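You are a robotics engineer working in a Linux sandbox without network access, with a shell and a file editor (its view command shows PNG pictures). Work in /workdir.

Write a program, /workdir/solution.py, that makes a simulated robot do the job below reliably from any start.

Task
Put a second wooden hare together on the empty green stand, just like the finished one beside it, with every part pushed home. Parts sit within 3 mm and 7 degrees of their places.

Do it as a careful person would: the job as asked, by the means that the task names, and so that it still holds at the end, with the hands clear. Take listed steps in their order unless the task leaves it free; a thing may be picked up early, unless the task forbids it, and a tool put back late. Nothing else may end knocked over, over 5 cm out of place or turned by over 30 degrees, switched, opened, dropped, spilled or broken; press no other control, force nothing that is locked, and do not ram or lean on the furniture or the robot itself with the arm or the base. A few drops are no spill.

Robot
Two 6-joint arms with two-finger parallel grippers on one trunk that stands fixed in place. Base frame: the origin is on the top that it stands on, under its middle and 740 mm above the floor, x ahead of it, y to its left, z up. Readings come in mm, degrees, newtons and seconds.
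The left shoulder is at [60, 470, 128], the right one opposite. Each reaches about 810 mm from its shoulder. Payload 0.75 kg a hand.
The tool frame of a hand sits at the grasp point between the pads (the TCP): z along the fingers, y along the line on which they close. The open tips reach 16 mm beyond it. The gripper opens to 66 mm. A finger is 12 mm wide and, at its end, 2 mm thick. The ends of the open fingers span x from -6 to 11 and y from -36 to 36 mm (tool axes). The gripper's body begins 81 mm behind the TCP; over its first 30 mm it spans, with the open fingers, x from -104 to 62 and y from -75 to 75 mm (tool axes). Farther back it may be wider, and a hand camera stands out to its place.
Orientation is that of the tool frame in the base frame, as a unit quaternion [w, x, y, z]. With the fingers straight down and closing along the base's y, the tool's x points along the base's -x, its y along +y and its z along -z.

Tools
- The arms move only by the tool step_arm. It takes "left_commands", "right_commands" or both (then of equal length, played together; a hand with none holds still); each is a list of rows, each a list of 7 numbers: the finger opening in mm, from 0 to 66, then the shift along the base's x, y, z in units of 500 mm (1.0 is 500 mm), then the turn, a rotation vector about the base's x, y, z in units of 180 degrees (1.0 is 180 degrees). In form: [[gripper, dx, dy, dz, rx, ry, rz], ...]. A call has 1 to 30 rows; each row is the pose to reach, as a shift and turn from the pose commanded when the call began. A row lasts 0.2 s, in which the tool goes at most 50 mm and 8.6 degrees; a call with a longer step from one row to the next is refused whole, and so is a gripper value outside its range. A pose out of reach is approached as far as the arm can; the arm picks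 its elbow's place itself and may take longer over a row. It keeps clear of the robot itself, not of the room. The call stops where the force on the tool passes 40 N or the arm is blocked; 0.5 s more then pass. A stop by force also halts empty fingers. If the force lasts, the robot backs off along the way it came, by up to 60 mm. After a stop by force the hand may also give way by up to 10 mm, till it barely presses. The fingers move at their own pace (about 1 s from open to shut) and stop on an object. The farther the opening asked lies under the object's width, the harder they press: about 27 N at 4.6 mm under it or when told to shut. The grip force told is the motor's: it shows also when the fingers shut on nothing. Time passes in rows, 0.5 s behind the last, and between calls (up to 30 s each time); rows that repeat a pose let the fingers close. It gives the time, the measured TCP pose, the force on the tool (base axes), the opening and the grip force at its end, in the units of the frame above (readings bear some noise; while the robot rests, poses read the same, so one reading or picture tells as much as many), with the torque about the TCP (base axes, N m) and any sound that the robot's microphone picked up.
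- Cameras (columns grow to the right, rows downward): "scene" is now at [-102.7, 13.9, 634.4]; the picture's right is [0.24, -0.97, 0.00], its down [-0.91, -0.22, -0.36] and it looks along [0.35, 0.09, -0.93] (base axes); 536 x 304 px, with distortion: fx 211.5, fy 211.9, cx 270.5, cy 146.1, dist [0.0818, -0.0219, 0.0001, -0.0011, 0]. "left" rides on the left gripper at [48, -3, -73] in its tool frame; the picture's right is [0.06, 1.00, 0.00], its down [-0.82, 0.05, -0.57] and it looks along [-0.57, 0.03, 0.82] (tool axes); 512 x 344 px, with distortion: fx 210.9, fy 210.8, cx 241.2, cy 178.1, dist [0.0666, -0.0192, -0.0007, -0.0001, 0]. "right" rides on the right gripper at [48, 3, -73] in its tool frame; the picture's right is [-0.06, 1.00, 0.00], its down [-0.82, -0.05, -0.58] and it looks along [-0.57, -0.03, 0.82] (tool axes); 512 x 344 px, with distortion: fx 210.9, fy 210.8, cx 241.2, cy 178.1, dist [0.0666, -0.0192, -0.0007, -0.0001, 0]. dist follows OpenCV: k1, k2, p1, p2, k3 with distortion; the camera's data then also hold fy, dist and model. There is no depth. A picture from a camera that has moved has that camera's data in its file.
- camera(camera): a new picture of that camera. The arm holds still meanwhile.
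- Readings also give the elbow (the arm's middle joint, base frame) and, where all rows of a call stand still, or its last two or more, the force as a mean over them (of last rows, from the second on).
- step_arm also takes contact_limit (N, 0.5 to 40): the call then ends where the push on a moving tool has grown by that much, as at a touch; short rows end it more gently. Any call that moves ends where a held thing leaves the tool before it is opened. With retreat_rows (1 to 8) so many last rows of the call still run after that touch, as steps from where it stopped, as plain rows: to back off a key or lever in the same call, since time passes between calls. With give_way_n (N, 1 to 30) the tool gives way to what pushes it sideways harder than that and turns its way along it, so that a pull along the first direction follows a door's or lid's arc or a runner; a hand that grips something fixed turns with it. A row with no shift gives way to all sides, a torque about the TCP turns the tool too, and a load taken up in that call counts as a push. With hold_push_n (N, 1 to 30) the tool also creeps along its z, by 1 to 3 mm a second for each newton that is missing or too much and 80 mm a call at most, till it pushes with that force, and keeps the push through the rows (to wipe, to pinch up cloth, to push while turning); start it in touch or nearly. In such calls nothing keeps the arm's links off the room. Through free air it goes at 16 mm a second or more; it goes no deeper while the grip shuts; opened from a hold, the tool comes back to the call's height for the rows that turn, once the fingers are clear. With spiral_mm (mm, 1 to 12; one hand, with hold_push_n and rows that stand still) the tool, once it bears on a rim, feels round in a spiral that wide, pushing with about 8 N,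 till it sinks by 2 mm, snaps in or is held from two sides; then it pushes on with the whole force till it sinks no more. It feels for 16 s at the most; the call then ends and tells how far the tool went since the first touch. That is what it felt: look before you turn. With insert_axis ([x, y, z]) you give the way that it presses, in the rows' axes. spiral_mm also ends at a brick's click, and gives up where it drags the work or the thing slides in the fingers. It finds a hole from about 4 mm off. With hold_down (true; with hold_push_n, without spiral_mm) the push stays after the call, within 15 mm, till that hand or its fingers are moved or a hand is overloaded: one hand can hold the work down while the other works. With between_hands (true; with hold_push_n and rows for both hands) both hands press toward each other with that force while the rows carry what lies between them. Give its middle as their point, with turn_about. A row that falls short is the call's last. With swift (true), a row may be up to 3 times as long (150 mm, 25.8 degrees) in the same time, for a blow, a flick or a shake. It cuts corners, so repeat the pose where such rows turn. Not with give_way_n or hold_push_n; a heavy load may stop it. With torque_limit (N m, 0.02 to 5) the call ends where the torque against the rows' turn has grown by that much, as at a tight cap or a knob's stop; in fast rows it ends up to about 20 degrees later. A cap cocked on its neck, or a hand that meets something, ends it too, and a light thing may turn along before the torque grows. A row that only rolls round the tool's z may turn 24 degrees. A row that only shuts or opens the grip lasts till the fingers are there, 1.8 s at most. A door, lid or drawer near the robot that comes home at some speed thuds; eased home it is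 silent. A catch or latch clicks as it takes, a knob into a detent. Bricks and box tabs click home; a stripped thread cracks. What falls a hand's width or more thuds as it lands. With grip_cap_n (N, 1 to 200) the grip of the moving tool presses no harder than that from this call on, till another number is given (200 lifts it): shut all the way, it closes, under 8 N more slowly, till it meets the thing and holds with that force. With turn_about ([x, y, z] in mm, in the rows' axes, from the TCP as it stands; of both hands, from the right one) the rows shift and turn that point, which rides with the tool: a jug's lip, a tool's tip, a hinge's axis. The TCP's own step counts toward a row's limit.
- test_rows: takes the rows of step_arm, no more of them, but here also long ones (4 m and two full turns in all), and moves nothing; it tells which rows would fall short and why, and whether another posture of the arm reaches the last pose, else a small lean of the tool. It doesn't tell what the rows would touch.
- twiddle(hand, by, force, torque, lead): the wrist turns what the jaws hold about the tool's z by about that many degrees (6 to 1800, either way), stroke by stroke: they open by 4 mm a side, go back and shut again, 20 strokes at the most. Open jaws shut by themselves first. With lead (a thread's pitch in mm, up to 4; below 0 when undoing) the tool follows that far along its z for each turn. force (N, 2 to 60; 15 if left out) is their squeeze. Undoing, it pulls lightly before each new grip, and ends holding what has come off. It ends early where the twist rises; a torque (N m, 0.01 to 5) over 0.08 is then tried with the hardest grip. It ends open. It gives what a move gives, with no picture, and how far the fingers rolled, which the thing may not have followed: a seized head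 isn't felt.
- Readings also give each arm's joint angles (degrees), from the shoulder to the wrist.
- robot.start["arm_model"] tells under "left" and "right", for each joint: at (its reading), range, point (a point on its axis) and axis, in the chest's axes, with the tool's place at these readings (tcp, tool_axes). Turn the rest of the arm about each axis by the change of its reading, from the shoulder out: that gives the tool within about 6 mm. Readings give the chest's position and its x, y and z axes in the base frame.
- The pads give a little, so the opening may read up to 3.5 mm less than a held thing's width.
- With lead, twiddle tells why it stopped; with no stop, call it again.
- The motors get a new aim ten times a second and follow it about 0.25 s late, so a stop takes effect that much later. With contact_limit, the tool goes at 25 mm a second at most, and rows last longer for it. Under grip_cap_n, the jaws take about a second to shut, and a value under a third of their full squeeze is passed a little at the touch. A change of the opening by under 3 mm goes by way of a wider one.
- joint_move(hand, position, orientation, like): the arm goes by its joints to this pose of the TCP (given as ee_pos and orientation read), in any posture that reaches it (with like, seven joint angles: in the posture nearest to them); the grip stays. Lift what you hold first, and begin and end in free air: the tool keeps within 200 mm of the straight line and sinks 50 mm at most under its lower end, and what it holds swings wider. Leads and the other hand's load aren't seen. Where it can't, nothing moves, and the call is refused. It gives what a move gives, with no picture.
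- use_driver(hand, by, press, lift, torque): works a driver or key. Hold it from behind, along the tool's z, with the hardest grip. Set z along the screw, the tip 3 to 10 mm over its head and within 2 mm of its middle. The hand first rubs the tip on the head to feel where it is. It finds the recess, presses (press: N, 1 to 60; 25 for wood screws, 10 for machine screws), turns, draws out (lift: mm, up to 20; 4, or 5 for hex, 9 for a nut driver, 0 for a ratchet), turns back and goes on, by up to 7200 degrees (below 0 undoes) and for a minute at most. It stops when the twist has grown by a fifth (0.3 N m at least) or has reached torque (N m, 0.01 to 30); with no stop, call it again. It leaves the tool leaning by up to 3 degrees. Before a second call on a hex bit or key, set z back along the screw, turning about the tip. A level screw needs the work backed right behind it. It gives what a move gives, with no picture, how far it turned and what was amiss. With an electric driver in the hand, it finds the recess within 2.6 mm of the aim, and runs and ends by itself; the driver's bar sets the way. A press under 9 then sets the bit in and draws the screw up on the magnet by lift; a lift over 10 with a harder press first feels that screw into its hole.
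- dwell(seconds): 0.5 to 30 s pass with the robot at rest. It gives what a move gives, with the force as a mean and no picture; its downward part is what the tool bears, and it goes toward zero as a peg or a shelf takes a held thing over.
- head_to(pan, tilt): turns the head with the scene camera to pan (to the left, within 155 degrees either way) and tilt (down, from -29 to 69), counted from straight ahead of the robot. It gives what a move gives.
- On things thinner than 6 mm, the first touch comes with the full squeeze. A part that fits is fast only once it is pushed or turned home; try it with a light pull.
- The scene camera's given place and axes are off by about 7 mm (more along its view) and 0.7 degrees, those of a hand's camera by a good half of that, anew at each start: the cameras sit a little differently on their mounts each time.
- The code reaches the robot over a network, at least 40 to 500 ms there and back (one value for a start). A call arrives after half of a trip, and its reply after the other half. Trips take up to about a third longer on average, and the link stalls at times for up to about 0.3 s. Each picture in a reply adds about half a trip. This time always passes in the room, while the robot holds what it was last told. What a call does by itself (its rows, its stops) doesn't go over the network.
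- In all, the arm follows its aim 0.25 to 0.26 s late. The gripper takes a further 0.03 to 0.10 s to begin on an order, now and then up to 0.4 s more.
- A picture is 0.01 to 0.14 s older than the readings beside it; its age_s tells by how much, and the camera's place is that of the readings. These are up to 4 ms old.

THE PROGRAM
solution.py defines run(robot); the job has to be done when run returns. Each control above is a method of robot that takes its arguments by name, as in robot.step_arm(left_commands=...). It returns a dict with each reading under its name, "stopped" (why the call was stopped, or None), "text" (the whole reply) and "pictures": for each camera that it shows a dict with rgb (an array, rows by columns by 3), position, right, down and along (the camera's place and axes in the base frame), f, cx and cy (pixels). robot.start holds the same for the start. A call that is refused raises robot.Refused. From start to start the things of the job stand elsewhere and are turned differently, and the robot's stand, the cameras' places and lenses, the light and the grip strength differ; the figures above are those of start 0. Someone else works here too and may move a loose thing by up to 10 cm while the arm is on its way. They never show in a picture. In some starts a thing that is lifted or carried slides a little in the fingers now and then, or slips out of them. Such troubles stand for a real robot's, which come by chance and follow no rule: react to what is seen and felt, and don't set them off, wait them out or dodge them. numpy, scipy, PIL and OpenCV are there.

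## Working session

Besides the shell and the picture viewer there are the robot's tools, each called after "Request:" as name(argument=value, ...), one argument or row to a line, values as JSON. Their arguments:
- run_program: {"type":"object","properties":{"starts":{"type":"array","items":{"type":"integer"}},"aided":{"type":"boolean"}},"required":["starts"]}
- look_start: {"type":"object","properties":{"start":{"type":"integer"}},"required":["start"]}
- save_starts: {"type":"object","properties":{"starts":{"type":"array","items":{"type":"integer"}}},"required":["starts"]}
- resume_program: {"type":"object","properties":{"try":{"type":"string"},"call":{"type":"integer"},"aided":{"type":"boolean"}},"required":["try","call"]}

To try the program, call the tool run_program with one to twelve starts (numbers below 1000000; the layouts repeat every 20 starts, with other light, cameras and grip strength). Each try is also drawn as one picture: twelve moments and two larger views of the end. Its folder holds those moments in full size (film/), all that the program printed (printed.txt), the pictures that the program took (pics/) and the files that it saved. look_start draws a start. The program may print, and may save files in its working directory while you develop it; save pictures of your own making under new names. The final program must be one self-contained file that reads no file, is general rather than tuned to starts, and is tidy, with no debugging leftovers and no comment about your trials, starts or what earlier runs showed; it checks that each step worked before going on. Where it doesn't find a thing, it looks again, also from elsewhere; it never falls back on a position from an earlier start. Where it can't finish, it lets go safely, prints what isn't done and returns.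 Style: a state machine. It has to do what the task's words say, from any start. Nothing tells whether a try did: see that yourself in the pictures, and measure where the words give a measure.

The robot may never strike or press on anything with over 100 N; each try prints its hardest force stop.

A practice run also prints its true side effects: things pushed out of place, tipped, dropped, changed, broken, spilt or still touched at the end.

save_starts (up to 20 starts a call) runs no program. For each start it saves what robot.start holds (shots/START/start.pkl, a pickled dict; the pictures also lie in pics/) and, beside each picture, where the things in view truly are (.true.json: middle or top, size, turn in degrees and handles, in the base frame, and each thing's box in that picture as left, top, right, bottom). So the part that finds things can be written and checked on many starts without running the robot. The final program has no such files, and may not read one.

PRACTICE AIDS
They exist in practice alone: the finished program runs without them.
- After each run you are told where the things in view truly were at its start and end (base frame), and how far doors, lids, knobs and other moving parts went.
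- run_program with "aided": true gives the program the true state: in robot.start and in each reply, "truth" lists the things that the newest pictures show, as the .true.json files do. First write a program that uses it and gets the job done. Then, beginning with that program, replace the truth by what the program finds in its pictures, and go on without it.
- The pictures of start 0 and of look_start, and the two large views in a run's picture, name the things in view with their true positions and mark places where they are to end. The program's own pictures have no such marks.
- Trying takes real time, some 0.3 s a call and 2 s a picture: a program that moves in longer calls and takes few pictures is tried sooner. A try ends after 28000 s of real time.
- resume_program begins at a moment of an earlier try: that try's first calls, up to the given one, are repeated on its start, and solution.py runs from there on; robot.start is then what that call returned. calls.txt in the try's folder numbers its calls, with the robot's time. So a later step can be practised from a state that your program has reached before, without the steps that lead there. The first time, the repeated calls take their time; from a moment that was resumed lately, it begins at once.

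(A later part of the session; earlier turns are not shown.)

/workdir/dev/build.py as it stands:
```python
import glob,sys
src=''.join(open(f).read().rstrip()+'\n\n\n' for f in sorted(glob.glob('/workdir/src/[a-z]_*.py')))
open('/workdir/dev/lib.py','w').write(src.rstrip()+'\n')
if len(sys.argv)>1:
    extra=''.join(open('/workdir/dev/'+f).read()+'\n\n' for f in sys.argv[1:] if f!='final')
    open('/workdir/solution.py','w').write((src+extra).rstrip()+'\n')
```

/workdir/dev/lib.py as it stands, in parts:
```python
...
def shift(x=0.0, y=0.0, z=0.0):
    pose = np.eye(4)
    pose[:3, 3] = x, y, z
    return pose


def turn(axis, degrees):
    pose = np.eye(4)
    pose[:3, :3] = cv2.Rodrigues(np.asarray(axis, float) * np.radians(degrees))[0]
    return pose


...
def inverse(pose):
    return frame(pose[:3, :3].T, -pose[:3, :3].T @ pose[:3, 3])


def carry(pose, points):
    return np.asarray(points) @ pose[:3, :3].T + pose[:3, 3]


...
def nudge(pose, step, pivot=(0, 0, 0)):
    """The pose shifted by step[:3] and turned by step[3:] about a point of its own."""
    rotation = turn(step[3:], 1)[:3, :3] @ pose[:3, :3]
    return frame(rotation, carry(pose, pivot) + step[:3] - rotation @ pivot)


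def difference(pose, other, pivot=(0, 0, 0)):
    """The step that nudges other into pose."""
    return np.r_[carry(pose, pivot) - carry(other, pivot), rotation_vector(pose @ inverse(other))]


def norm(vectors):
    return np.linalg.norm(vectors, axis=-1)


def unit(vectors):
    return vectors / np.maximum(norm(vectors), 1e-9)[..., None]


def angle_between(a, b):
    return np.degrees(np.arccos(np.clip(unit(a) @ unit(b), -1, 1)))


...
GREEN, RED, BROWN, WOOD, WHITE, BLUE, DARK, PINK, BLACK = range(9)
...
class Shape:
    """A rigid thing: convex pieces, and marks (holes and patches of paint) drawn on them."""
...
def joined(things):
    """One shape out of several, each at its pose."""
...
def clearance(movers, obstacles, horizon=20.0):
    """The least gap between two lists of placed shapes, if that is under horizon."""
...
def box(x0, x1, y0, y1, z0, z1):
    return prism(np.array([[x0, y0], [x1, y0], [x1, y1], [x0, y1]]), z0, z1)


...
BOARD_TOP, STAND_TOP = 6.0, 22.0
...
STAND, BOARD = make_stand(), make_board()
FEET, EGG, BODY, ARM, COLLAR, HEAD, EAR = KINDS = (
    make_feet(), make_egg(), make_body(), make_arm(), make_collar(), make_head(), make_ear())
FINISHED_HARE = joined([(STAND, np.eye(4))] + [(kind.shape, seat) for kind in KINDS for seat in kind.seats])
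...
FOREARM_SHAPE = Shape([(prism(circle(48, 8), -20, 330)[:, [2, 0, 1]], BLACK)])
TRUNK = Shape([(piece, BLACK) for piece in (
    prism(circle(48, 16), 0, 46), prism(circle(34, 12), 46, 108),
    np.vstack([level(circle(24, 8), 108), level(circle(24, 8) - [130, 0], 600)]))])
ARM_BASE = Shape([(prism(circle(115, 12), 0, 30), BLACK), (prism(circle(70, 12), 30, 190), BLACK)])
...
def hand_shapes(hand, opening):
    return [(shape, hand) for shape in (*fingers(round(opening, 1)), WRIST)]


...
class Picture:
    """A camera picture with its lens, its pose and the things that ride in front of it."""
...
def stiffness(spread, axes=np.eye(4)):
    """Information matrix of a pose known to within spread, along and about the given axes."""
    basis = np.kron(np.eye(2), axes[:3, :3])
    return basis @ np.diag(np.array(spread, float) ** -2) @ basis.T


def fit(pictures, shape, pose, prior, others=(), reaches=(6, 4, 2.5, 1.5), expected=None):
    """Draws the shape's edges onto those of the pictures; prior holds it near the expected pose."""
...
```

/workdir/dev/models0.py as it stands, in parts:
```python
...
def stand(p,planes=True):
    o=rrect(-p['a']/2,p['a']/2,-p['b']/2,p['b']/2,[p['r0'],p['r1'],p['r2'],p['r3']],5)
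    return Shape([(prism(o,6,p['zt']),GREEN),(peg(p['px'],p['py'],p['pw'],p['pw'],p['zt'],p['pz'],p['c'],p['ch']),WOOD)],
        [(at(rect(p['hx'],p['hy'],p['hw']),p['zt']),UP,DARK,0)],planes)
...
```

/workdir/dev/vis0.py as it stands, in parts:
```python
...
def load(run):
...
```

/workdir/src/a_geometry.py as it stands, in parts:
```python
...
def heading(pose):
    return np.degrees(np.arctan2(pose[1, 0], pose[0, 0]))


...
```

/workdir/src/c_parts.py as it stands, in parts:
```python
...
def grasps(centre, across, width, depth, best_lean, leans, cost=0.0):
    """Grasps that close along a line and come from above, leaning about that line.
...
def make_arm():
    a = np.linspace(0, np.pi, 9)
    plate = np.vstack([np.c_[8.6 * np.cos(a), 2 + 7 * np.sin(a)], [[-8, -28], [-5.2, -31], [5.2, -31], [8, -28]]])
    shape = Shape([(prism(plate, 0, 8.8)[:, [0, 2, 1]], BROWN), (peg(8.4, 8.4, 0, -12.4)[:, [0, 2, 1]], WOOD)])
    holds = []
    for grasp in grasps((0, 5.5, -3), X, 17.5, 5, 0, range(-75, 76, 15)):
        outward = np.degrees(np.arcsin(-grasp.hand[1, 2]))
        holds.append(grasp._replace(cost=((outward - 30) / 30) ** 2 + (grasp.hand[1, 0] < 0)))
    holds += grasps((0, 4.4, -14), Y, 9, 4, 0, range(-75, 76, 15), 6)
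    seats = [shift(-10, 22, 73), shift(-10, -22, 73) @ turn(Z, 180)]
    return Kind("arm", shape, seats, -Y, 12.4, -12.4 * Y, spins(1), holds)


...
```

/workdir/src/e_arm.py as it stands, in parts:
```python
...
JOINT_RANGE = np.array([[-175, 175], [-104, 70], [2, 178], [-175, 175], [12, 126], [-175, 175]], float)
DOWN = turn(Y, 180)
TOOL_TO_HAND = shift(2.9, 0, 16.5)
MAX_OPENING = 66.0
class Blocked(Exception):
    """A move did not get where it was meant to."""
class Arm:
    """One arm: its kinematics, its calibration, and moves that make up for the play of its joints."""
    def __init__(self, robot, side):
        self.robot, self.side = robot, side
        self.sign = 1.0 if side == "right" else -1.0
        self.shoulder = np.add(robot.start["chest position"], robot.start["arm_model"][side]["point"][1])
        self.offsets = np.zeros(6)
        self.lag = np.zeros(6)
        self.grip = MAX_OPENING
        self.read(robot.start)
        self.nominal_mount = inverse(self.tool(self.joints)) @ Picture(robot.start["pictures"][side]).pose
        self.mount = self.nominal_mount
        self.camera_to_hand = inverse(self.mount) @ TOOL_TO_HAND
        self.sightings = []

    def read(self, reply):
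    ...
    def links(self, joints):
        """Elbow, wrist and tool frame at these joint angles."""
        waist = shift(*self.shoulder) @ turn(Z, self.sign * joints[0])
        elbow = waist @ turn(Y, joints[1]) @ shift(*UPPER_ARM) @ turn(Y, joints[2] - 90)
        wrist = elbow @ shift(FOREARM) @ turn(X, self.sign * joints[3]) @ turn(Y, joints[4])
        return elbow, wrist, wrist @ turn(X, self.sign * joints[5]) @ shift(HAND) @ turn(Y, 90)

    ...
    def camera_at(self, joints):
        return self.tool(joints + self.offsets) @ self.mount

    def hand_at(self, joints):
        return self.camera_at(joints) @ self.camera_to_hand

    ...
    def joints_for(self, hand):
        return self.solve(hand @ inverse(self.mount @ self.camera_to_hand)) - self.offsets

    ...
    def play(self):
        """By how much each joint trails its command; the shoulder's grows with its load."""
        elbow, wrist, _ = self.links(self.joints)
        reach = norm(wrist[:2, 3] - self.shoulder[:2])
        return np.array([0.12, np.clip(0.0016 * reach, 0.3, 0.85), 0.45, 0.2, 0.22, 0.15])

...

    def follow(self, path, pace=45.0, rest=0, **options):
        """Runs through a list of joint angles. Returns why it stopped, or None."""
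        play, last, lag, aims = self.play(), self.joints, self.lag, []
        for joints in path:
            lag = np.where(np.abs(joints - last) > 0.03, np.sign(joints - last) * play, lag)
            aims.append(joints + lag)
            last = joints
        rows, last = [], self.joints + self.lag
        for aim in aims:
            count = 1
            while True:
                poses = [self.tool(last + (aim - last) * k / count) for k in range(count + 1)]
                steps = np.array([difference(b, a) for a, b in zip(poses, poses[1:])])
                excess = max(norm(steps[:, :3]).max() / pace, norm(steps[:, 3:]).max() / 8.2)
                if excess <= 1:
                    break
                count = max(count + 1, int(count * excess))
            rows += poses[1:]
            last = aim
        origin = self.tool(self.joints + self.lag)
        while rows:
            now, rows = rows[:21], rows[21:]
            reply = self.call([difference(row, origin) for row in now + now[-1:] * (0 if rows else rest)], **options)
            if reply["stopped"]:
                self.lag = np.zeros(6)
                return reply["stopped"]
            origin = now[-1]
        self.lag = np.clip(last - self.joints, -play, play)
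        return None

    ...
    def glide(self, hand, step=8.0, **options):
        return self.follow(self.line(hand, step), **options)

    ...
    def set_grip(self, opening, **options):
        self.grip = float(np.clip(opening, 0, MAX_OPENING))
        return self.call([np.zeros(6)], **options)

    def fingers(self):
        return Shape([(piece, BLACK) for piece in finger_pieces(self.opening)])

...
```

```bash
cd /workdir/src; python - <<'E'
s=open('e_arm.py').read()
s=s.replace('''        self.camera_to_hand = inverse(self.mount) @ TOOL_TO_HAND
        self.sightings = []
''','''        self.camera_to_hand = inverse(self.mount) @ TOOL_TO_HAND
        self.load = None
''')
s=s[:s.index('    def fingers(self):')]+'''    def shapes(self, joints=None, opening=None):
        """The hand, the forearm and what the hand holds, as they would be at these joint angles."""
        joints = self.joints if joints is None else joints
        elbow, _, tool = self.links(joints + self.offsets)
        hand = tool @ self.mount @ self.camera_to_hand
        held = [(self.load.kind.shape, hand @ self.load.in_hand)] if self.load else []
        return hand_shapes(hand, self.opening if opening is None else opening) + [(FOREARM_SHAPE, elbow)] + held

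    def look(self):
        picture = Picture(self.robot.camera(camera=self.side)["pictures"][self.side])
        picture.joints, picture.opening = self.joints, self.opening
        return self.place(picture)

    def place(self, picture):
        """Gives one of this arm's pictures its pose according to the calibration."""
        picture.pose = self.camera_at(picture.joints)
        picture.riders = hand_shapes(picture.pose @ self.camera_to_hand, picture.opening)[:2]
        return picture

    def viewpoint(self, target, azimuth, elevation, distance):
        """The pose of the hand whose camera looks at a point."""
        hand = turn(Z, azimuth) @ turn(Y, elevation - 55) @ DOWN
        camera = hand @ inverse(self.camera_to_hand)
        return shift(*(target - camera[:3, 3] - distance * camera[:3, 2])) @ hand

    def find_fingers(self, pictures):
        """Measures how the camera sits on the hand, from the open fingers in its pictures."""
        views = [copy.copy(picture) for picture in pictures]
        for view in views:
            view.pose, view.riders = np.eye(4), []
        ends, roots = fingers(round(views[0].opening, 1))
        pose = nominal = inverse(self.nominal_mount) @ TOOL_TO_HAND
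        for reach in (25, 18, 12, 8, 5, 3, 2, 2):
            pose = fit(views, ends, pose, stiffness((4, 4, 4, 0.3, 0.3, 0.3)), [(roots, pose)], (reach,), nominal).pose
        self.camera_to_hand = pose
        self.mount = TOOL_TO_HAND @ inverse(pose)


def calibrate(arms, sightings, stand):
    """Finds joint offsets and camera mounts under which all sightings show the stand in one place.

    A sighting is an arm, its joint angles, the stand's pose in its camera, and a weighting matrix.
    """
    seats = [TOOL_TO_HAND @ inverse(arm.camera_to_hand) for arm in arms]
    spread = np.r_[np.tile([1, 1, 1, 2.5, 1.5, 2, 1.5, 1.5, 1.5, 0.4, 0.4, 0.4], len(arms)), 100, 100, 30]

    def misfit(values):
        for arm, seat, own in zip(arms, seats, values[:-3].reshape(-1, 12)):
            arm.offsets, arm.mount = own[:6], nudge(seat, own[6:], inverse(seat)[:3, 3])
        pose = nudge(stand, np.r_[values[-3:-1], 0, 0, 0, values[-1]])
        errors = [weight @ difference(arm.camera_at(joints) @ seen, pose, STAND.middle)
                  for arm, joints, seen, weight in sightings]
        return np.concatenate([*errors, values / spread])

    values = least_squares(misfit, np.zeros(len(spread)), loss="soft_l1", diff_step=None, xtol=1e-4).x
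    misfit(values)
    return nudge(stand, np.r_[values[-3:-1], 0, 0, 0, values[-1]])
'''
s=s.replace(', diff_step=None','')
s=s.replace('''    def follow(self, path, pace=45.0, rest=0, **options):''','''    def follow(self, path, pace=45.0, rest=0, pressing=False, **options):''')
s=s.replace('''        self.lag = np.clip(last - self.joints, -play, play)
''','''        self.lag = last - self.joints if pressing else np.clip(last - self.joints, -play, play)
''')
open('e_arm.py','w').write(s)
E
cat > f_room.py <<'E'
# ---------------------------------------------------------------- the room and the planning

Plan = namedtuple("Plan", "cost arm grasp opening target")
TABLE = Shape([(box(-900, 900, -1200, 1200, -50, 0), WOOD)])
TABLE.skin = np.zeros((0, 3))
APPROACH = 45.0


class Part:
    """A loose part: where it lies, or how it sits in a hand."""

    def __init__(self, kind, pose):
        self.kind, self.pose, self.in_hand = kind, pose, None

    @property
    def middle(self):
        return carry(self.pose, self.kind.shape.middle)


class Room:
    """What is known to stand where, and the plans that keep clear of it."""

    def __init__(self, arms):
        self.arms = arms
        self.stand = self.board = self.model = None
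        self.loose, self.fitted = [], []
        self.hare = STAND

    def add_to_hare(self, kind, seat):
        self.fitted.append((kind, seat))
        self.hare = joined([(STAND, np.eye(4))] + [(kind.shape, seat) for kind, seat in self.fitted])

    def floor(self):
        return [(TABLE, np.eye(4))] + [(BOARD, self.board)] * (self.board is not None)

    def things(self, without=None):
        standing = [(self.hare, self.stand), (FINISHED_HARE, self.model)]
        standing += [(part.kind.shape, part.pose) for part in self.loose if part is not without and part.in_hand is None]
        return [thing for thing in standing if thing[1] is not None]

    def obstacles(self, arm, without=None):
        other, = (other for other in self.arms if other is not arm)
        bases = [(ARM_BASE, shift(*each.shoulder[:2])) for each in self.arms]
        return self.floor() + self.things(without) + [(TRUNK, np.eye(4))] + bases + other.shapes()

    def support(self, points):
        """Height of the table or the board under each point."""
        on_board = (np.abs(carry(inverse(self.board), points)[..., :2]) < BOARD.high[:2]).all(-1)
        return on_board * BOARD_TOP

    def posture_cost(self, arm, hands):
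        """What it costs to bring the hand to these poses; inf where it cannot."""
        postures = [arm.joints_for(hand) for hand in hands]
        slack = min(arm.slack(joints) for joints in postures)
        if slack < 3 or np.ptp(postures, axis=0).max() > 90:
            return np.inf
        return max(0, 1 - slack / 20) * 2

    def tightness(self, arm, hand, opening, obstacles):
        """What it costs to have the hand come to a pose along its fingers, between these things."""
        floor = clearance(hand_shapes(hand, opening), obstacles[:2], 2)
        gap = 8.0
        for back in (0, 15, APPROACH):
            shapes = hand_shapes(hand @ shift(z=-back), opening)
            gap = min(gap, clearance(shapes[:1], obstacles[2:], 8), clearance(shapes[1:], obstacles, 14) - 6)
        return np.inf if min(gap, floor) < -2 else (1 - gap / 8) ** 2 * 4 + max(0, 1 - floor) * 4

    def picking(self, arm, part, pose, grasp):
        """Cost and finger opening for taking up a part from a pose."""
        hand = pose @ grasp.hand
        cost = self.posture_cost(arm, [hand, hand @ shift(z=-APPROACH), shift(z=30) @ hand])
        if np.isinf(cost):
            return cost, 0
        obstacles = self.obstacles(arm, part)
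        best = np.inf, 0
        for spare, extra in ((18, 0), (11, 0.6), (7, 1.5)):
            if best[0] > extra:
                opening = min(grasp.width + spare, MAX_OPENING)
                best = min(best, (self.tightness(arm, hand, opening, obstacles) + extra, opening))
        return cost + best[0], best[1]

    def fitting(self, arm, part, target, grasp):
        """Cost of bringing a part to its seat with this grasp."""
        kind, hand = part.kind, target @ grasp.hand
        hover = shift(*(-(kind.travel + 15) * self.way(kind, target))) @ hand
        cost = self.posture_cost(arm, [hand, hover, hand @ shift(z=-APPROACH)])
        if np.isinf(cost):
            return cost
        obstacles = self.obstacles(arm, part)
        others = [thing for thing in obstacles if thing[0] is not self.hare]
        floor = clearance(hand_shapes(hand, grasp.width + 5), [(self.hare, self.stand)], 2)
        return cost + self.tightness(arm, hand, grasp.width + 5, others) + (np.inf if floor < -1 else max(0, 1 - floor) * 3)

    def way(self, kind, target):
        """The direction in which a part goes into its seat."""
        return -Z if kind.way[2] else target[:3, :3] @ kind.way

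    def targets(self, kind):
        """The free seats of a kind of part, each with the poses that fill it."""
        taken = [id(seat) for _, seat in self.fitted]
        return [seat @ twin for seat in kind.seats if id(seat) not in taken for twin in kind.symmetries]

    def direct_plan(self, part, pose, limit=np.inf):
        """The best way to take a part from a pose straight to a free seat, or None."""
        options = []
        for arm in self.arms:
            for grasp in part.kind.grasps:
                hand = pose @ grasp.hand
                pick = self.posture_cost(arm, [hand]) if hand[2, 2] < -0.3 else np.inf
                for target in self.targets(part.kind) if np.isfinite(pick) else ():
                    put = self.posture_cost(arm, [self.stand @ target @ grasp.hand])
                    options.append(Plan(grasp.cost + pick + put, arm, grasp, 0, target))
        best = None
        for option in sorted(options, key=lambda plan: plan.cost):
            if option.cost >= limit:
                break
            cost, opening = self.picking(option.arm, part, pose, option.grasp)
            cost += option.grasp.cost
            if cost < limit:
                cost += self.fitting(option.arm, part, self.stand @ option.target, option.grasp)
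            if cost < limit:
                best, limit = option._replace(cost=cost, opening=opening), cost
        return best

    def route(self, arm, goal, margin=15.0):
        """Postures that lead to the goal clear of everything, or None."""
        def raised(joints, height):
            hand = arm.hand_at(joints)
            inward = unit(np.r_[(arm.shoulder - hand[:3, 3])[:2], 0])
            for pull in range(0, 200, 20):
                lifted = arm.joints_for(shift(*(height * Z + pull * inward)) @ hand)
                if lifted[2] > 30:
                    lifted[5] = joints[5] if abs(lifted[5] - joints[5]) > 90 else lifted[5]
                    return lifted.clip(JOINT_RANGE[:, 0] + 3, JOINT_RANGE[:, 1] - 3)
            return joints

        def clear(a, b):
            sweep = np.abs(b - a) @ [9, 8, 7, 4, 4, 2]
            for share in np.random.default_rng(0).permutation(np.linspace(0, 1, int(sweep / 20) + 2)):
                shapes = arm.shapes(a + (b - a) * share)
                need = min(margin, *(gap + norm(difference(shapes[0][1], hand)[:3]) / 8 for hand, gap in ends))
                if clearance(shapes, obstacles, need) < need:
                    return False
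            return True

        obstacles = self.obstacles(arm)
        ends = [(arm.hand_at(joints), clearance(arm.shapes(joints), obstacles) - 2) for joints in (arm.joints, goal)]
        if clear(arm.joints, goal):
            return [goal]
        heights = (0, 40, 80, 130, 190, 250)
        ups = {h: raised(arm.joints, h) if h else arm.joints for h in heights}
        downs = {h: raised(goal, h) if h else goal for h in heights}
        can_rise = lru_cache(None)(lambda h: not h or clear(arm.joints, ups[h]))
        can_sink = lru_cache(None)(lambda h: not h or clear(downs[h], goal))
        for up, down in sorted(((a, b) for a in heights for b in heights), key=sum)[1:]:
            if can_rise(up) and can_sink(down) and clear(ups[up], downs[down]):
                return [ups[up]] * (up > 0) + [downs[down]] * (down > 0) + [goal]
        return None

    def travel(self, arm, hand, margin=15.0):
        goal = arm.joints_for(hand)
        route = self.route(arm, goal, margin) if arm.slack(goal) > 0 else None
        if route is None:
            raise Blocked("no clear way")
        stopped = arm.follow(route)
        if stopped:
            raise Blocked(stopped)
E
cd ..; python dev/build.py; cd dev; cat > sim.py <<'E'
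from lib import *
import pickle,json,time
np.set_printoptions(suppress=True,linewidth=200,precision=2)
class FakeRobot:
    def __init__(s,n): s.start=pickle.load(open(f'/workdir/shots/{n}/start.pkl','rb'))
def truth(n):
    T={}
    for c in ('scene','left','right'):
        for t in json.load(open(f'/workdir/shots/{n}/pics/000_{c}.true.json'))['things']: T[(t['name'],tuple(t['centre']))]=t
    return list(T.values())
NAMES={'hare feet':FEET,'hare body':BODY,'hare arm':ARM,'bow collar':COLLAR,'hare head':HEAD,'hare ear':EAR,'peg egg':EGG}
def truth_pose(t):
    k=NAMES[t['name']]
    return shift(*t['centre'])@turn(Z,t['yaw']-90)@turn(Y,t['tilt'])@shift(*-k.shape.middle)
def make_room(n):
    r=FakeRobot(n); arms=[Arm(r,'left'),Arm(r,'right')]; room=Room(arms); T=truth(n)
    for t in T:
        if t['name']=='hare stand': room.stand=shift(*t['centre'][:2])
        if t['name'] in NAMES: room.loose.append(Part(NAMES[t['name']],truth_pose(t)))
    room.board=shift(5)@room.stand; room.model=shift(0,262)@room.stand
    for a in arms: a.joints=a.joints_for(shift(330,-a.sign*400,260)@DOWN)
    return room
E
cat > t2.py <<'E'
from sim import *
E=[]
for n in range(20):
    r=FakeRobot(n)
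    for side in ('left','right'):
        a=Arm(r,side); p=Picture(r.start['pictures'][side]); p.opening=a.opening
        t=time.time(); a.find_fingers([p]); E.append(difference(a.mount,a.nominal_mount))
E=np.array(E); print(E.mean(0),E.std(0),np.abs(E).max(0),time.time()-t)
for n in (7,9,14,15,17,19,2,11,13):
    room=make_room(n); out=[]; t=time.time()
    for k in KINDS:
        for part in [p for p in room.loose if p.kind is k]:
            plan=room.direct_plan(part,part.pose)
            if plan:
                h=room.stand@plan.target@plan.grasp.hand
                out.append(f'{k.name}:{plan.arm.side[0]}{plan.cost:.1f}/{angle_between(h[:3,2],-Z):.0f}')
                seat=min(k.seats,key=lambda s:norm(s[:3,3]-plan.target[:3,3]))
            else:
                out.append(k.name+':NONE'); seat=[s for s in k.seats if not any(s is f for _,f in room.fitted)][0]
            room.loose.remove(part); room.add_to_hare(k,seat)
    print(n,' '.join(out),round(time.time()-t,1))
E
python t2.py
```

```text
[-0.44  0.36  0.11 -0.01  0.03 -0.01] [3.11 2.34 4.21 0.13 0.17 0.19] [8.03 5.02 9.63 0.37 0.43 0.48] 0.06550455093383789
7 feet:r0.0/0 egg:l0.0/30 body:r0.0/15 arm:r6.1/15 arm:l5.4/15 collar:r0.0/0 head:r0.0/15 ear:l0.0/15 ear:l0.2/0 2.7
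9 feet:r0.0/0 egg:l0.0/30 body:l0.0/15 arm:r5.4/15 arm:l5.4/15 collar:l0.1/0 head:r0.0/15 ear:l0.0/15 ear:l0.2/0 2.7
14 feet:r0.0/0 egg:l0.0/30 body:r0.2/0 arm:r5.4/15 arm:r6.2/0 collar:r0.0/0 head:r0.0/15 ear:l0.0/15 ear:r0.2/30 2.0
15 feet:l0.0/0 egg:l0.0/30 body:r0.1/15 arm:r5.4/15 arm:NONE collar:r1.9/15 head:l0.0/15 ear:l0.0/15 ear:l0.2/0 2.9
17 feet:r0.2/0 egg:l0.0/30 body:r0.0/15 arm:r5.4/15 arm:l5.4/15 collar:l0.0/0 head:r0.3/30 ear:l0.0/15 ear:l0.2/0 1.8
19 feet:r0.7/0 egg:l0.0/30 body:r0.0/15 arm:r5.4/15 arm:l6.1/15 collar:l2.2/0 head:r0.3/30 ear:l0.0/15 ear:l0.2/0 3.2
2 feet:r0.0/0 egg:l0.0/30 body:r0.0/15 arm:r5.4/15 arm:l8.3/0 collar:r0.0/0 head:r0.2/0 ear:l0.0/15 ear:l0.2/0 2.4
11 feet:r0.0/0 egg:l0.0/30 body:l0.0/15 arm:r5.4/15 arm:NONE collar:r0.0/0 head:l0.0/15 ear:l0.0/15 ear:l0.2/0 2.8
13 feet:l0.7/0 egg:l0.0/30 body:r0.0/15 arm:r5.4/15 arm:r7.3/0 collar:l0.7/0 head:r0.0/15 ear:l0.0/15 ear:l0.2/0 2.3
```

```bash
cd /workdir/src; python - <<'E'
s=open('c_parts.py').read()
s=s.replace("grasps((0, 5.5, -3), X, 17.5, 5, 0, range(-75, 76, 15))","grasps((0, 6, -7), X, 17.5, 0, 0, range(-75, 76, 15))")
open('c_parts.py','w').write(s)
s=open('d_vision.py').read()
s+='''

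def best_fit(pictures, shape, poses, prior, others=(), reaches=(12, 8, 5, 3, 2, 1.5), enough=0.5):
    best = None
    for pose in poses:
        found = fit(pictures, shape, pose, prior, others, reaches)
        best = found if best is None or found.score > best.score else best
        if best.score > enough:
            break
    return best


def scattered(pose, distance):
    return [shift(x * distance, y * distance) @ pose for x, y in ((0, 0), (1, 0), (-1, 0), (0, 1), (0, -1))]
'''
open('d_vision.py','w').write(s)
E
cd ../dev; cat > hooks.py <<'E'
# ================= dev hooks
import pickle, time, traceback
np.set_printoptions(suppress=True,linewidth=220,precision=2)
LOG=open('log.txt','w'); SAVED=[]; CALLS=[]; NCALL=[0]; FITS=[]
def log(*a): print(f'[{NCALL[0]}]',*a,file=LOG,flush=True)
def pstr(T): return f'{np.round(T[:3,3],1)} h{heading(T):.1f} t{angle_between(T[:3,2],Z):.1f}'
_call=Arm.call
def call(self,rows,**o):
    r=_call(self,rows,**o); NCALL[0]+=1
    extra={k:v for k,v in r.items() if not k.startswith(('left','right','chest','head','text','time','pictures','truth')) and v}
    if extra: log('   reply',extra)
    return r
Arm.call=call
_look=Arm.look
def look(self):
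    p=_look(self); NCALL[0]+=1; p.index=len(SAVED); p.side=self.side
    SAVED.append(dict(rgb=p.image.astype(np.uint8),focus=p.focus,centre=p.centre,lens=p.lens,joints=p.joints,opening=p.opening,side=self.side,call=NCALL[0],pose=p.pose,hand=p.riders[0][1]))
    return p
Arm.look=look
_follow=Arm.follow
def follow(self,path,*a,**o):
    r=_follow(self,path,*a,**o)
    CALLS.append(dict(side=self.side,want=path[-1],joints=self.joints,lag=self.lag,force=self.force,moment=np.array(self.reply[self.side+'_moment']),pressing=o.get('pressing'),call=NCALL[0]))
    return r
Arm.follow=follow
NAMES={'hare feet':FEET,'hare body':BODY,'hare arm':ARM,'bow collar':COLLAR,'hare head':HEAD,'hare ear':EAR,'peg egg':EGG}
def truth_pose(t):
    k=NAMES[t['name']]
    return shift(*t['centre'])@turn(Z,t['yaw']-90)@turn(Y,t['tilt'])@shift(*-k.shape.middle)
def note_fit(tag,pictures,name,found,before):
    FITS.append(dict(tag=tag,pics=[p.index for p in pictures],name=name,pose=found.pose,score=found.score,count=found.count))
    log(f'  {tag} {name} pic{[p.index for p in pictures]} s{found.score:.2f} n{found.count} {pstr(found.pose)} moved {difference(found.pose,before).round(1)}')
def dump(job):
    pickle.dump(dict(pics=SAVED,calls=CALLS,fits=FITS,cal={a.side:(a.offsets,a.mount,a.camera_to_hand) for a in job.arms},board=job.room.board),open('dump.pkl','wb'))
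E
cat > x1.py <<'E'
class Job:
    def __init__(self,robot):
        self.robot=robot; self.arms=[Arm(robot,'left'),Arm(robot,'right')]; self.room=Room(self.arms); self.survey=[]
    def park(self,arm):
        self.room.travel(arm,shift(330,-arm.sign*430,250)@turn(Z,0)@DOWN)
    def calibrate(self):
        room=self.room; sightings=[]
        for arm in self.arms:
            arm.glide(shift(z=25)@arm.hand,40)
        for arm in self.arms: self.park(arm)
        for arm in self.arms:
            first=arm.look(); arm.find_fingers([first]); pics=[first]
            for dx,dy,az,el,dist in ((20,-220,10,75,290),(0,-150,90,60,280),(0,0,60,50,250),(0,0,130,45,250),(40,-40,185,60,260),(30,-170,180,75,280),(0,0,90,85,240),(0,0,20,55,220)):
                target=carry(room.stand,[dx,dy*arm.sign,10])
                try: room.travel(arm,arm.viewpoint(target,az*arm.sign,el,dist),30)
                except Blocked as e: log('skip view',arm.side,az,el,e); continue
                p=arm.look(); pics.append(p)
                found=best_fit([p],STAND,scattered(room.stand,12),stiffness((15,15,15,4,4,4)),[(FINISHED_HARE,room.model)],(20,14,9,5,3,2,1.5))
                note_fit('cal',[p],'stand',found,room.stand)
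                if found.score>.35 and found.count>60:
                    cov=np.linalg.inv(found.information+stiffness([50]*6))*2+np.diag([.3,.3,.3,.15,.15,.15])**2
                    sightings.append((arm,p.joints,inverse(p.pose)@found.pose,np.linalg.cholesky(np.linalg.inv(cov)).T))
            arm.find_fingers(pics); self.survey+=[(arm,p) for p in pics]
            stand=calibrate(self.arms,sightings,room.stand)
            self.park(arm)
        log('stand',pstr(stand),'truth',pstr(room.stand))
        self.truth_to_world=stand@inverse(room.stand); room.stand=stand
        for arm in self.arms: log(arm.side,arm.offsets,difference(arm.mount,arm.nominal_mount),difference(arm.mount@arm.camera_to_hand,TOOL_TO_HAND))
        for a,j,s,w in sightings: log('  res',a.side,difference(a.camera_at(j)@s,stand,STAND.middle))
        for a,p in self.survey: SAVED[p.index]['pose']=a.place(p).pose; SAVED[p.index]['hand']=p.riders[0][1]
    def see_loose(self,part,pics,wide=False):
        room=self.room; sh=part.kind.shape; before=part.pose; others=room.things(part)
        flat=angle_between(part.pose[:3,2],Z)<1.5
        prior=stiffness((10,10,1,.7,.7,10) if flat else (10,10,4,10,10,10))
        if wide: found=best_fit(pics,sh,scattered(part.pose,5),prior,others,(9,6,4,2.5,1.5,1.5))
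        else: found=fit(pics,sh,part.pose,prior,others,(4,2.5,1.5,1.5))
        note_fit('loose',pics,part.kind.name,found,before); part.pose=found.pose
        return found
    def see_held(self,arm,p,spread=(1,.4,1,1.5,4,1.5),reaches=(5,3,2,1.5,1.5)):
        part=arm.load; hand=arm.hand; before=hand@part.in_hand
        found=fit([p],part.kind.shape,before,stiffness(spread,hand),self.room.things(part),reaches)
        note_fit('held',[p],part.kind.name,found,before); part.in_hand=inverse(hand)@found.pose; part.pose=found.pose
        return found
    def see_hare(self,arm,p,reaches=(6,4,2.5,1.5,1.5)):
        room=self.room; before=room.stand
        others=[t for t in room.things() if t[0] is not room.hare]+arm.shapes()[4:]
        expected=shift(*before[:2,3])@turn(Z,heading(before))
        found=fit([p],room.hare,before,stiffness((3,3,1,.3,.3,2)),others,reaches,expected)
        note_fit('hare',[p],str(len(room.fitted)),found,before); room.stand=found.pose
        return found
    def pick(self,part,plan):
        arm,room,grasp=plan.arm,self.room,plan.grasp
        arm.grip=plan.opening
        room.travel(arm,part.pose@grasp.hand@shift(z=-APPROACH))
        pics=[arm.look()]; found=self.see_loose(part,pics,True)
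        if found.score<.22: log('NOT THERE'); return False
        arm.glide(part.pose@grasp.hand@shift(z=-18),20)
        pics.append(arm.look()); self.see_loose(part,pics)
        hand=part.pose@grasp.hand
        arm.settle(hand@shift(z=-18),spread=(1,1,3,1.5,1.5,1.5),axes=hand,tries=3)
        arm.glide(hand,5,pace=10)
        e=arm.settle(hand,spread=(1,.8,.8,1.5,1.5,1.5),axes=hand,tries=4)
        log('at grasp',e,difference(arm.hand,hand))
        arm.set_grip(0); log('closed',arm.opening,'of',grasp.width,arm.reply[arm.side+'_gripper_force'],difference(arm.hand,hand))
        if abs(arm.opening-grasp.width)>5: log('BAD GRIP'); arm.set_grip(plan.opening); arm.glide(hand@shift(z=-APPROACH)); return False
        part.in_hand=inverse(arm.hand)@part.pose; arm.load=part
        self.see_held(arm,arm.look(),(2,2,1,3,3,4))
        log('   in hand vs plan',difference(part.in_hand,inverse(grasp.hand),part.kind.shape.middle))
        arm.glide(shift(z=30)@arm.hand,pace=15)
        self.see_held(arm,arm.look())
        return True
    def insert(self,part,plan):
        arm,room,kind=plan.arm,self.room,part.kind
        def goal(out):
            t=room.stand@plan.target
            return shift(*(-out*room.way(kind,t)))@t
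        def error(out):
            t=goal(out); return difference(arm.hand@part.in_hand,t,kind.joint)
        room.travel(arm,goal(kind.travel+15)@inverse(part.in_hand))
        way=room.way(kind,room.stand@plan.target); along=int(np.argmax(np.abs(way)))
        spread=np.array([.5,.5,.5,1,1,1.]); spread[along]=1
        def settle(out): return arm.settle(goal(out)@inverse(part.in_hand),carry(part.in_hand,kind.joint),spread)
        def see():
            p=arm.look(); self.see_hare(arm,p); self.see_held(arm,p)
        for attempt in range(4):
            see()
            arm.glide(goal(kind.travel+3)@inverse(part.in_hand),5,pace=10)
            for k in range(3):
                e=settle(kind.travel+2.5); see(); log('align',round(e,2),error(kind.travel+2.5))
                if np.abs(error(kind.travel+2.5)/spread).max()<1.3: break
            arm.glide(goal(kind.travel-5)@inverse(part.in_hand),2,pace=3,pressing=True,rest=2)
            log('probe',error(kind.travel),'F',arm.force); see(); log('   seen',error(kind.travel))
            if error(kind.travel)[:3]@way>2.2: break
            arm.glide(goal(kind.travel+5)@inverse(part.in_hand),5,pace=10)
        else:
            log('NO ENTRY'); return False
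        arm.glide(goal(-1)@inverse(part.in_hand),3,pace=5,pressing=True,rest=2)
        log('down',error(0),'F',arm.force); see(); log('   seen',error(0))
        ref=goal(0)@inverse(part.in_hand)
        for over in (4,8,14) if along==2 else (3,6):
            arm.glide(shift(*(way*over))@ref,5,pace=5,pressing=True,rest=2)
            log('push',over,error(0),'F',arm.force,'lag',arm.lag)
        see(); log('   seen',error(0))
        arm.lag,lag=arm.lag.clip(-arm.play(),arm.play()),arm.lag
        arm.call([difference(arm.tool(arm.joints+arm.lag*.3),arm.tool(arm.joints+lag))]*2); arm.lag=arm.lag*.3
        log('relaxed',error(0),'F',arm.force)
        arm.set_grip(arm.opening+9); arm.load=None
        seat=min(kind.seats,key=lambda s:norm(s[:3,3]-plan.target[:3,3]))
        arm.glide(arm.hand@shift(z=-APPROACH),pace=15)
        p=arm.look(); part.in_hand=None; part.pose=goal(0); self.see_hare(arm,p)
        found=fit([p],kind.shape,goal(0),stiffness((.5,.5,4,2,2,2) if along==2 else (.5,4,.5,2,2,2)),room.things(part))
        note_fit('check',[p],kind.name,found,goal(0))
        room.loose.remove(part); room.add_to_hare(kind,seat)
        return True
def run(robot):
    job=Job(robot); room=job.room
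    try:
        for t in robot.start['truth']:
            if t['name']=='hare stand': room.stand=shift(*t['centre'][:2])
            if t['name'] in NAMES: room.loose.append(Part(NAMES[t['name']],truth_pose(t)))
        room.board=shift(5)@room.stand; room.model=shift(0,262)@room.stand
        job.calibrate(); M=job.truth_to_world
        room.board,room.model=M@room.board,M@room.model
        for p in room.loose: p.pose=M@p.pose
        last=None
        for kind in KINDS:
            for part in [p for p in room.loose if p.kind is kind]:
                for attempt in range(2):
                    if last: job.park(last)
                    plan=room.direct_plan(part,part.pose)
                    if not plan: log('== no plan',kind.name); break
                    last=plan.arm
                    log('==',kind.name,plan.arm.side,round(plan.cost,1),'open',plan.opening,pstr(part.pose),'t',plan.arm.reply['time'])
                    if job.pick(part,plan): break
                    seen=[t for t in robot.camera(camera=plan.arm.side)['truth']+robot.camera(camera='scene')['truth'] if NAMES.get(t['name']) is kind]
                    if seen: part.pose=M@truth_pose(min(seen,key=lambda t:norm(t['centre']-part.middle)))
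                if not plan or not plan.arm.load:
                    if kind in (FEET,BODY,COLLAR,HEAD): return
                    continue
                if not job.insert(part,plan): return
        job.park(last)
    except Exception: log(traceback.format_exc()); print(traceback.format_exc()[-300:])
    finally: dump(job)
E
python build.py hooks.py x1.py; python -c "import ast;ast.parse(open('/workdir/solution.py').read())"
```

```text
(no output)
```

Request:
run_program(
  starts=[7,9,17,14],
  aided=true,
)

```text
start 7: the program ran to its end; ended at 0 s after 0 calls; force stops 0; side effects: none; picture: runs/009_start7/film.png
truly, at the start (base frame, mm): hare feet middle [383.0, -24.0, 5.0], turned 52.0 degrees; hare body middle [73.0, -244.0, 42.0], turned 46.0 degrees; hare arm middle [170.0, -179.0, 26.0], turned 76.0 degrees; hare arm middle [213.0, -114.0, 26.0], turned 95.0 degrees; bow collar middle [262.0, -306.0, 10.0], turned 9.0 degrees; hare head middle [290.0, -146.0, 23.0], turned 106.0 degrees; hare ear middle [200.0, 128.0, 39.0], turned 90.0 degrees; hare ear middle [200.0, 180.0, 39.0], turned 90.0 degrees; peg egg middle [82.0, -16.0, 22.0], turned 156.0 degrees; hare stand middle [240.0, 20.0, 27.0], turned 90.0 degrees; project board middle [245.0, 20.0, 10.0], turned 90.0 degrees; finished wooden hare middle [240.0, 282.0, 98.0], turned 90.0 degrees; egg-shaped soap middle [130.0, -640.0, 9.0], turned 10.0 degrees
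truly, at the end (base frame, mm): hare feet middle [383.0, -24.0, 5.0], turned 52.0 degrees; hare body middle [73.0, -244.0, 42.0], turned 46.0 degrees; hare arm middle [170.0, -179.0, 26.0], turned 76.0 degrees; hare arm middle [213.0, -114.0, 26.0], turned 95.0 degrees; bow collar middle [262.0, -306.0, 10.0], turned 9.0 degrees; hare head middle [290.0, -146.0, 23.0], turned 106.0 degrees; hare ear middle [200.0, 128.0, 39.0], turned 90.0 degrees; hare ear middle [200.0, 180.0, 39.0], turned 90.0 degrees; peg egg middle [82.0, -16.0, 22.0], turned 156.0 degrees; hare stand middle [240.0, 20.0, 27.0], turned 90.0 degrees; project board middle [245.0, 20.0, 10.0], turned 90.0 degrees; finished wooden hare middle [240.0, 282.0, 98.0], turned 90.0 degrees; egg-shaped soap middle [130.0, -640.0, 9.0], turned 10.0 degrees
m.hand,40)
    ~~~~~~~~~^^^^^^^^^^^^^^^^^^^^^^^^^
  File "solution.py", line 733, in glide
    return self.follow(self.line(hand, step), **options)
                       ~~~~~~~~~^^^^^^^^^^^^
  File "solution.py", line 729, in line
    raise Blocked("out of reach")
<run_path>.Blocked: out of reach

start 9: the program ran to its end; ended at 179 s after 135 calls; force stops 0; side effects: none; picture: runs/009_start9/film.png
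truly, at the start (base frame, mm): hare feet middle [212.0, -126.0, 11.0], turned 99.0 degrees; hare body middle [390.0, -5.0, 42.0], turned -81.0 degrees; hare arm middle [313.0, -267.0, 26.0], turned 131.0 degrees; hare arm middle [260.0, 114.0, 26.0], turned 49.0 degrees; bow collar middle [331.0, 58.0, 10.0], turned 167.0 degrees; hare head middle [139.0, -205.0, 20.0], turned 48.0 degrees; hare ear middle [200.0, 128.0, 39.0], turned 90.0 degrees; hare ear middle [200.0, 180.0, 39.0], turned 90.0 degrees; peg egg middle [100.0, 116.0, 22.0], turned -105.0 degrees; hare stand middle [240.0, 20.0, 27.0], turned 90.0 degrees; project board middle [245.0, 20.0, 10.0], turned 90.0 degrees; finished wooden hare middle [240.0, 282.0, 98.0], turned 90.0 degrees
truly, at the end (base frame, mm): hare feet middle [247.0, 19.0, 27.0], turned 90.0 degrees; hare body middle [390.0, -5.0, 42.0], turned -81.0 degrees; hare arm middle [313.0, -267.0, 26.0], turned 131.0 degrees; hare arm middle [260.0, 114.0, 26.0], turned 49.0 degrees; bow collar middle [331.0, 58.0, 10.0], turned 167.0 degrees; hare head middle [139.0, -205.0, 20.0], turned 48.0 degrees; hare ear middle [200.0, 128.0, 39.0], turned 90.0 degrees; hare ear middle [200.0, 180.0, 39.0], turned 90.0 degrees; peg egg middle [261.0, 57.0, 33.0], turned -179.0 degrees; hare stand middle [241.0, 19.0, 27.0], turned 90.0 degrees; project board middle [245.0, 20.0, 10.0], turned 90.0 degrees; finished wooden hare middle [240.0, 282.0, 98.0], turned 90.0 degrees; egg-shaped soap middle [130.0, -640.0, 9.0], turned 10.0 degrees

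start 17: the program ran to its end; ended at 360 s after 296 calls; force stops 0; side effects: wh collar is still touched; picture: runs/009_start17/film.png
truly, at the start (base frame, mm): hare feet middle [255.0, -271.0, 9.0], turned 162.0 degrees; hare body middle [257.0, -155.0, 48.0], turned -104.0 degrees; hare arm middle [329.0, -11.0, 20.0], turned -108.0 degrees; hare arm middle [341.0, 248.0, 20.0], turned 88.0 degrees; bow collar middle [286.0, 140.0, 10.0], turned 71.0 degrees; hare head middle [121.0, -233.0, 23.0], turned 40.0 degrees; hare ear middle [150.0, 178.0, 39.0], turned 90.0 degrees; hare ear middle [150.0, 230.0, 39.0], turned 90.0 degrees; peg egg middle [366.0, 38.0, 22.0], turned -44.0 degrees; hare stand middle [190.0, 70.0, 27.0], turned 90.0 degrees; project board middle [195.0, 70.0, 10.0], turned 90.0 degrees; finished wooden hare middle [190.0, 332.0, 98.0], turned 90.0 degrees
truly, at the end (base frame, mm): hare body middle [181.0, 64.0, 73.0], turned 91.0 degrees; hare arm middle [185.0, 42.0, 62.0], turned -89.0 degrees; hare arm middle [184.0, 85.0, 62.0], turned 91.0 degrees; bow collar middle [187.0, 66.0, 123.0], turned 89.0 degrees; hare head middle [122.0, -235.0, 23.0], turned 40.0 degrees; hare ear middle [151.0, 176.0, 39.0], turned 90.0 degrees; hare ear middle [152.0, 228.0, 39.0], turned 90.0 degrees; peg egg middle [213.0, 103.0, 33.0], turned 92.0 degrees; hare stand middle [194.0, 64.0, 27.0], turned 91.0 degrees; project board middle [196.0, 68.0, 10.0], turned 90.0 degrees; finished wooden hare middle [192.0, 330.0, 98.0], turned 90.0 degrees; egg-shaped soap middle [80.0, -590.0, 9.0], turned 10.0 degrees

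start 14: the program ran to its end; ended at 0 s after 0 calls; force stops 0; side effects: none; picture: runs/009_start14/film.png
truly, at the start (base frame, mm): hare feet middle [228.0, -166.0, 11.0], turned -109.0 degrees; hare body middle [154.0, -331.0, 48.0], turned -26.0 degrees; hare arm middle [61.0, -157.0, 20.0], turned -143.0 degrees; hare arm middle [333.0, -137.0, 20.0], turned -96.0 degrees; bow collar middle [245.0, -265.0, 10.0], turned 177.0 degrees; hare head middle [175.0, -240.0, 23.0], turned -77.0 degrees; hare ear middle [150.0, 78.0, 39.0], turned 90.0 degrees; hare ear middle [150.0, 130.0, 39.0], turned 90.0 degrees; peg egg middle [211.0, 92.0, 28.0], turned -6.0 degrees; hare stand middle [190.0, -30.0, 27.0], turned 90.0 degrees; project board middle [195.0, -30.0, 10.0], turned 90.0 degrees; finished wooden hare middle [190.0, 232.0, 98.0], turned 90.0 degrees
truly, at the end (base frame, mm): hare feet middle [228.0, -166.0, 11.0], turned -109.0 degrees; hare body middle [154.0, -331.0, 48.0], turned -26.0 degrees; hare arm middle [61.0, -157.0, 20.0], turned -143.0 degrees; hare arm middle [333.0, -137.0, 20.0], turned -96.0 degrees; bow collar middle [245.0, -265.0, 10.0], turned 177.0 degrees; hare head middle [175.0, -240.0, 23.0], turned -77.0 degrees; hare ear middle [150.0, 78.0, 39.0], turned 90.0 degrees; hare ear middle [150.0, 130.0, 39.0], turned 90.0 degrees; peg egg middle [211.0, 92.0, 28.0], turned -6.0 degrees; hare stand middle [190.0, -30.0, 27.0], turned 90.0 degrees; project board middle [195.0, -30.0, 10.0], turned 90.0 degrees; finished wooden hare middle [190.0, 232.0, 98.0], turned 90.0 degrees
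m.hand,40)
    ~~~~~~~~~^^^^^^^^^^^^^^^^^^^^^^^^^
  File "solution.py", line 733, in glide
    return self.follow(self.line(hand, step), **options)
                       ~~~~~~~~~^^^^^^^^^^^^
  File "solution.py", line 729, in line
    raise Blocked("out of reach")
<run_path>.Blocked: out of reach
```

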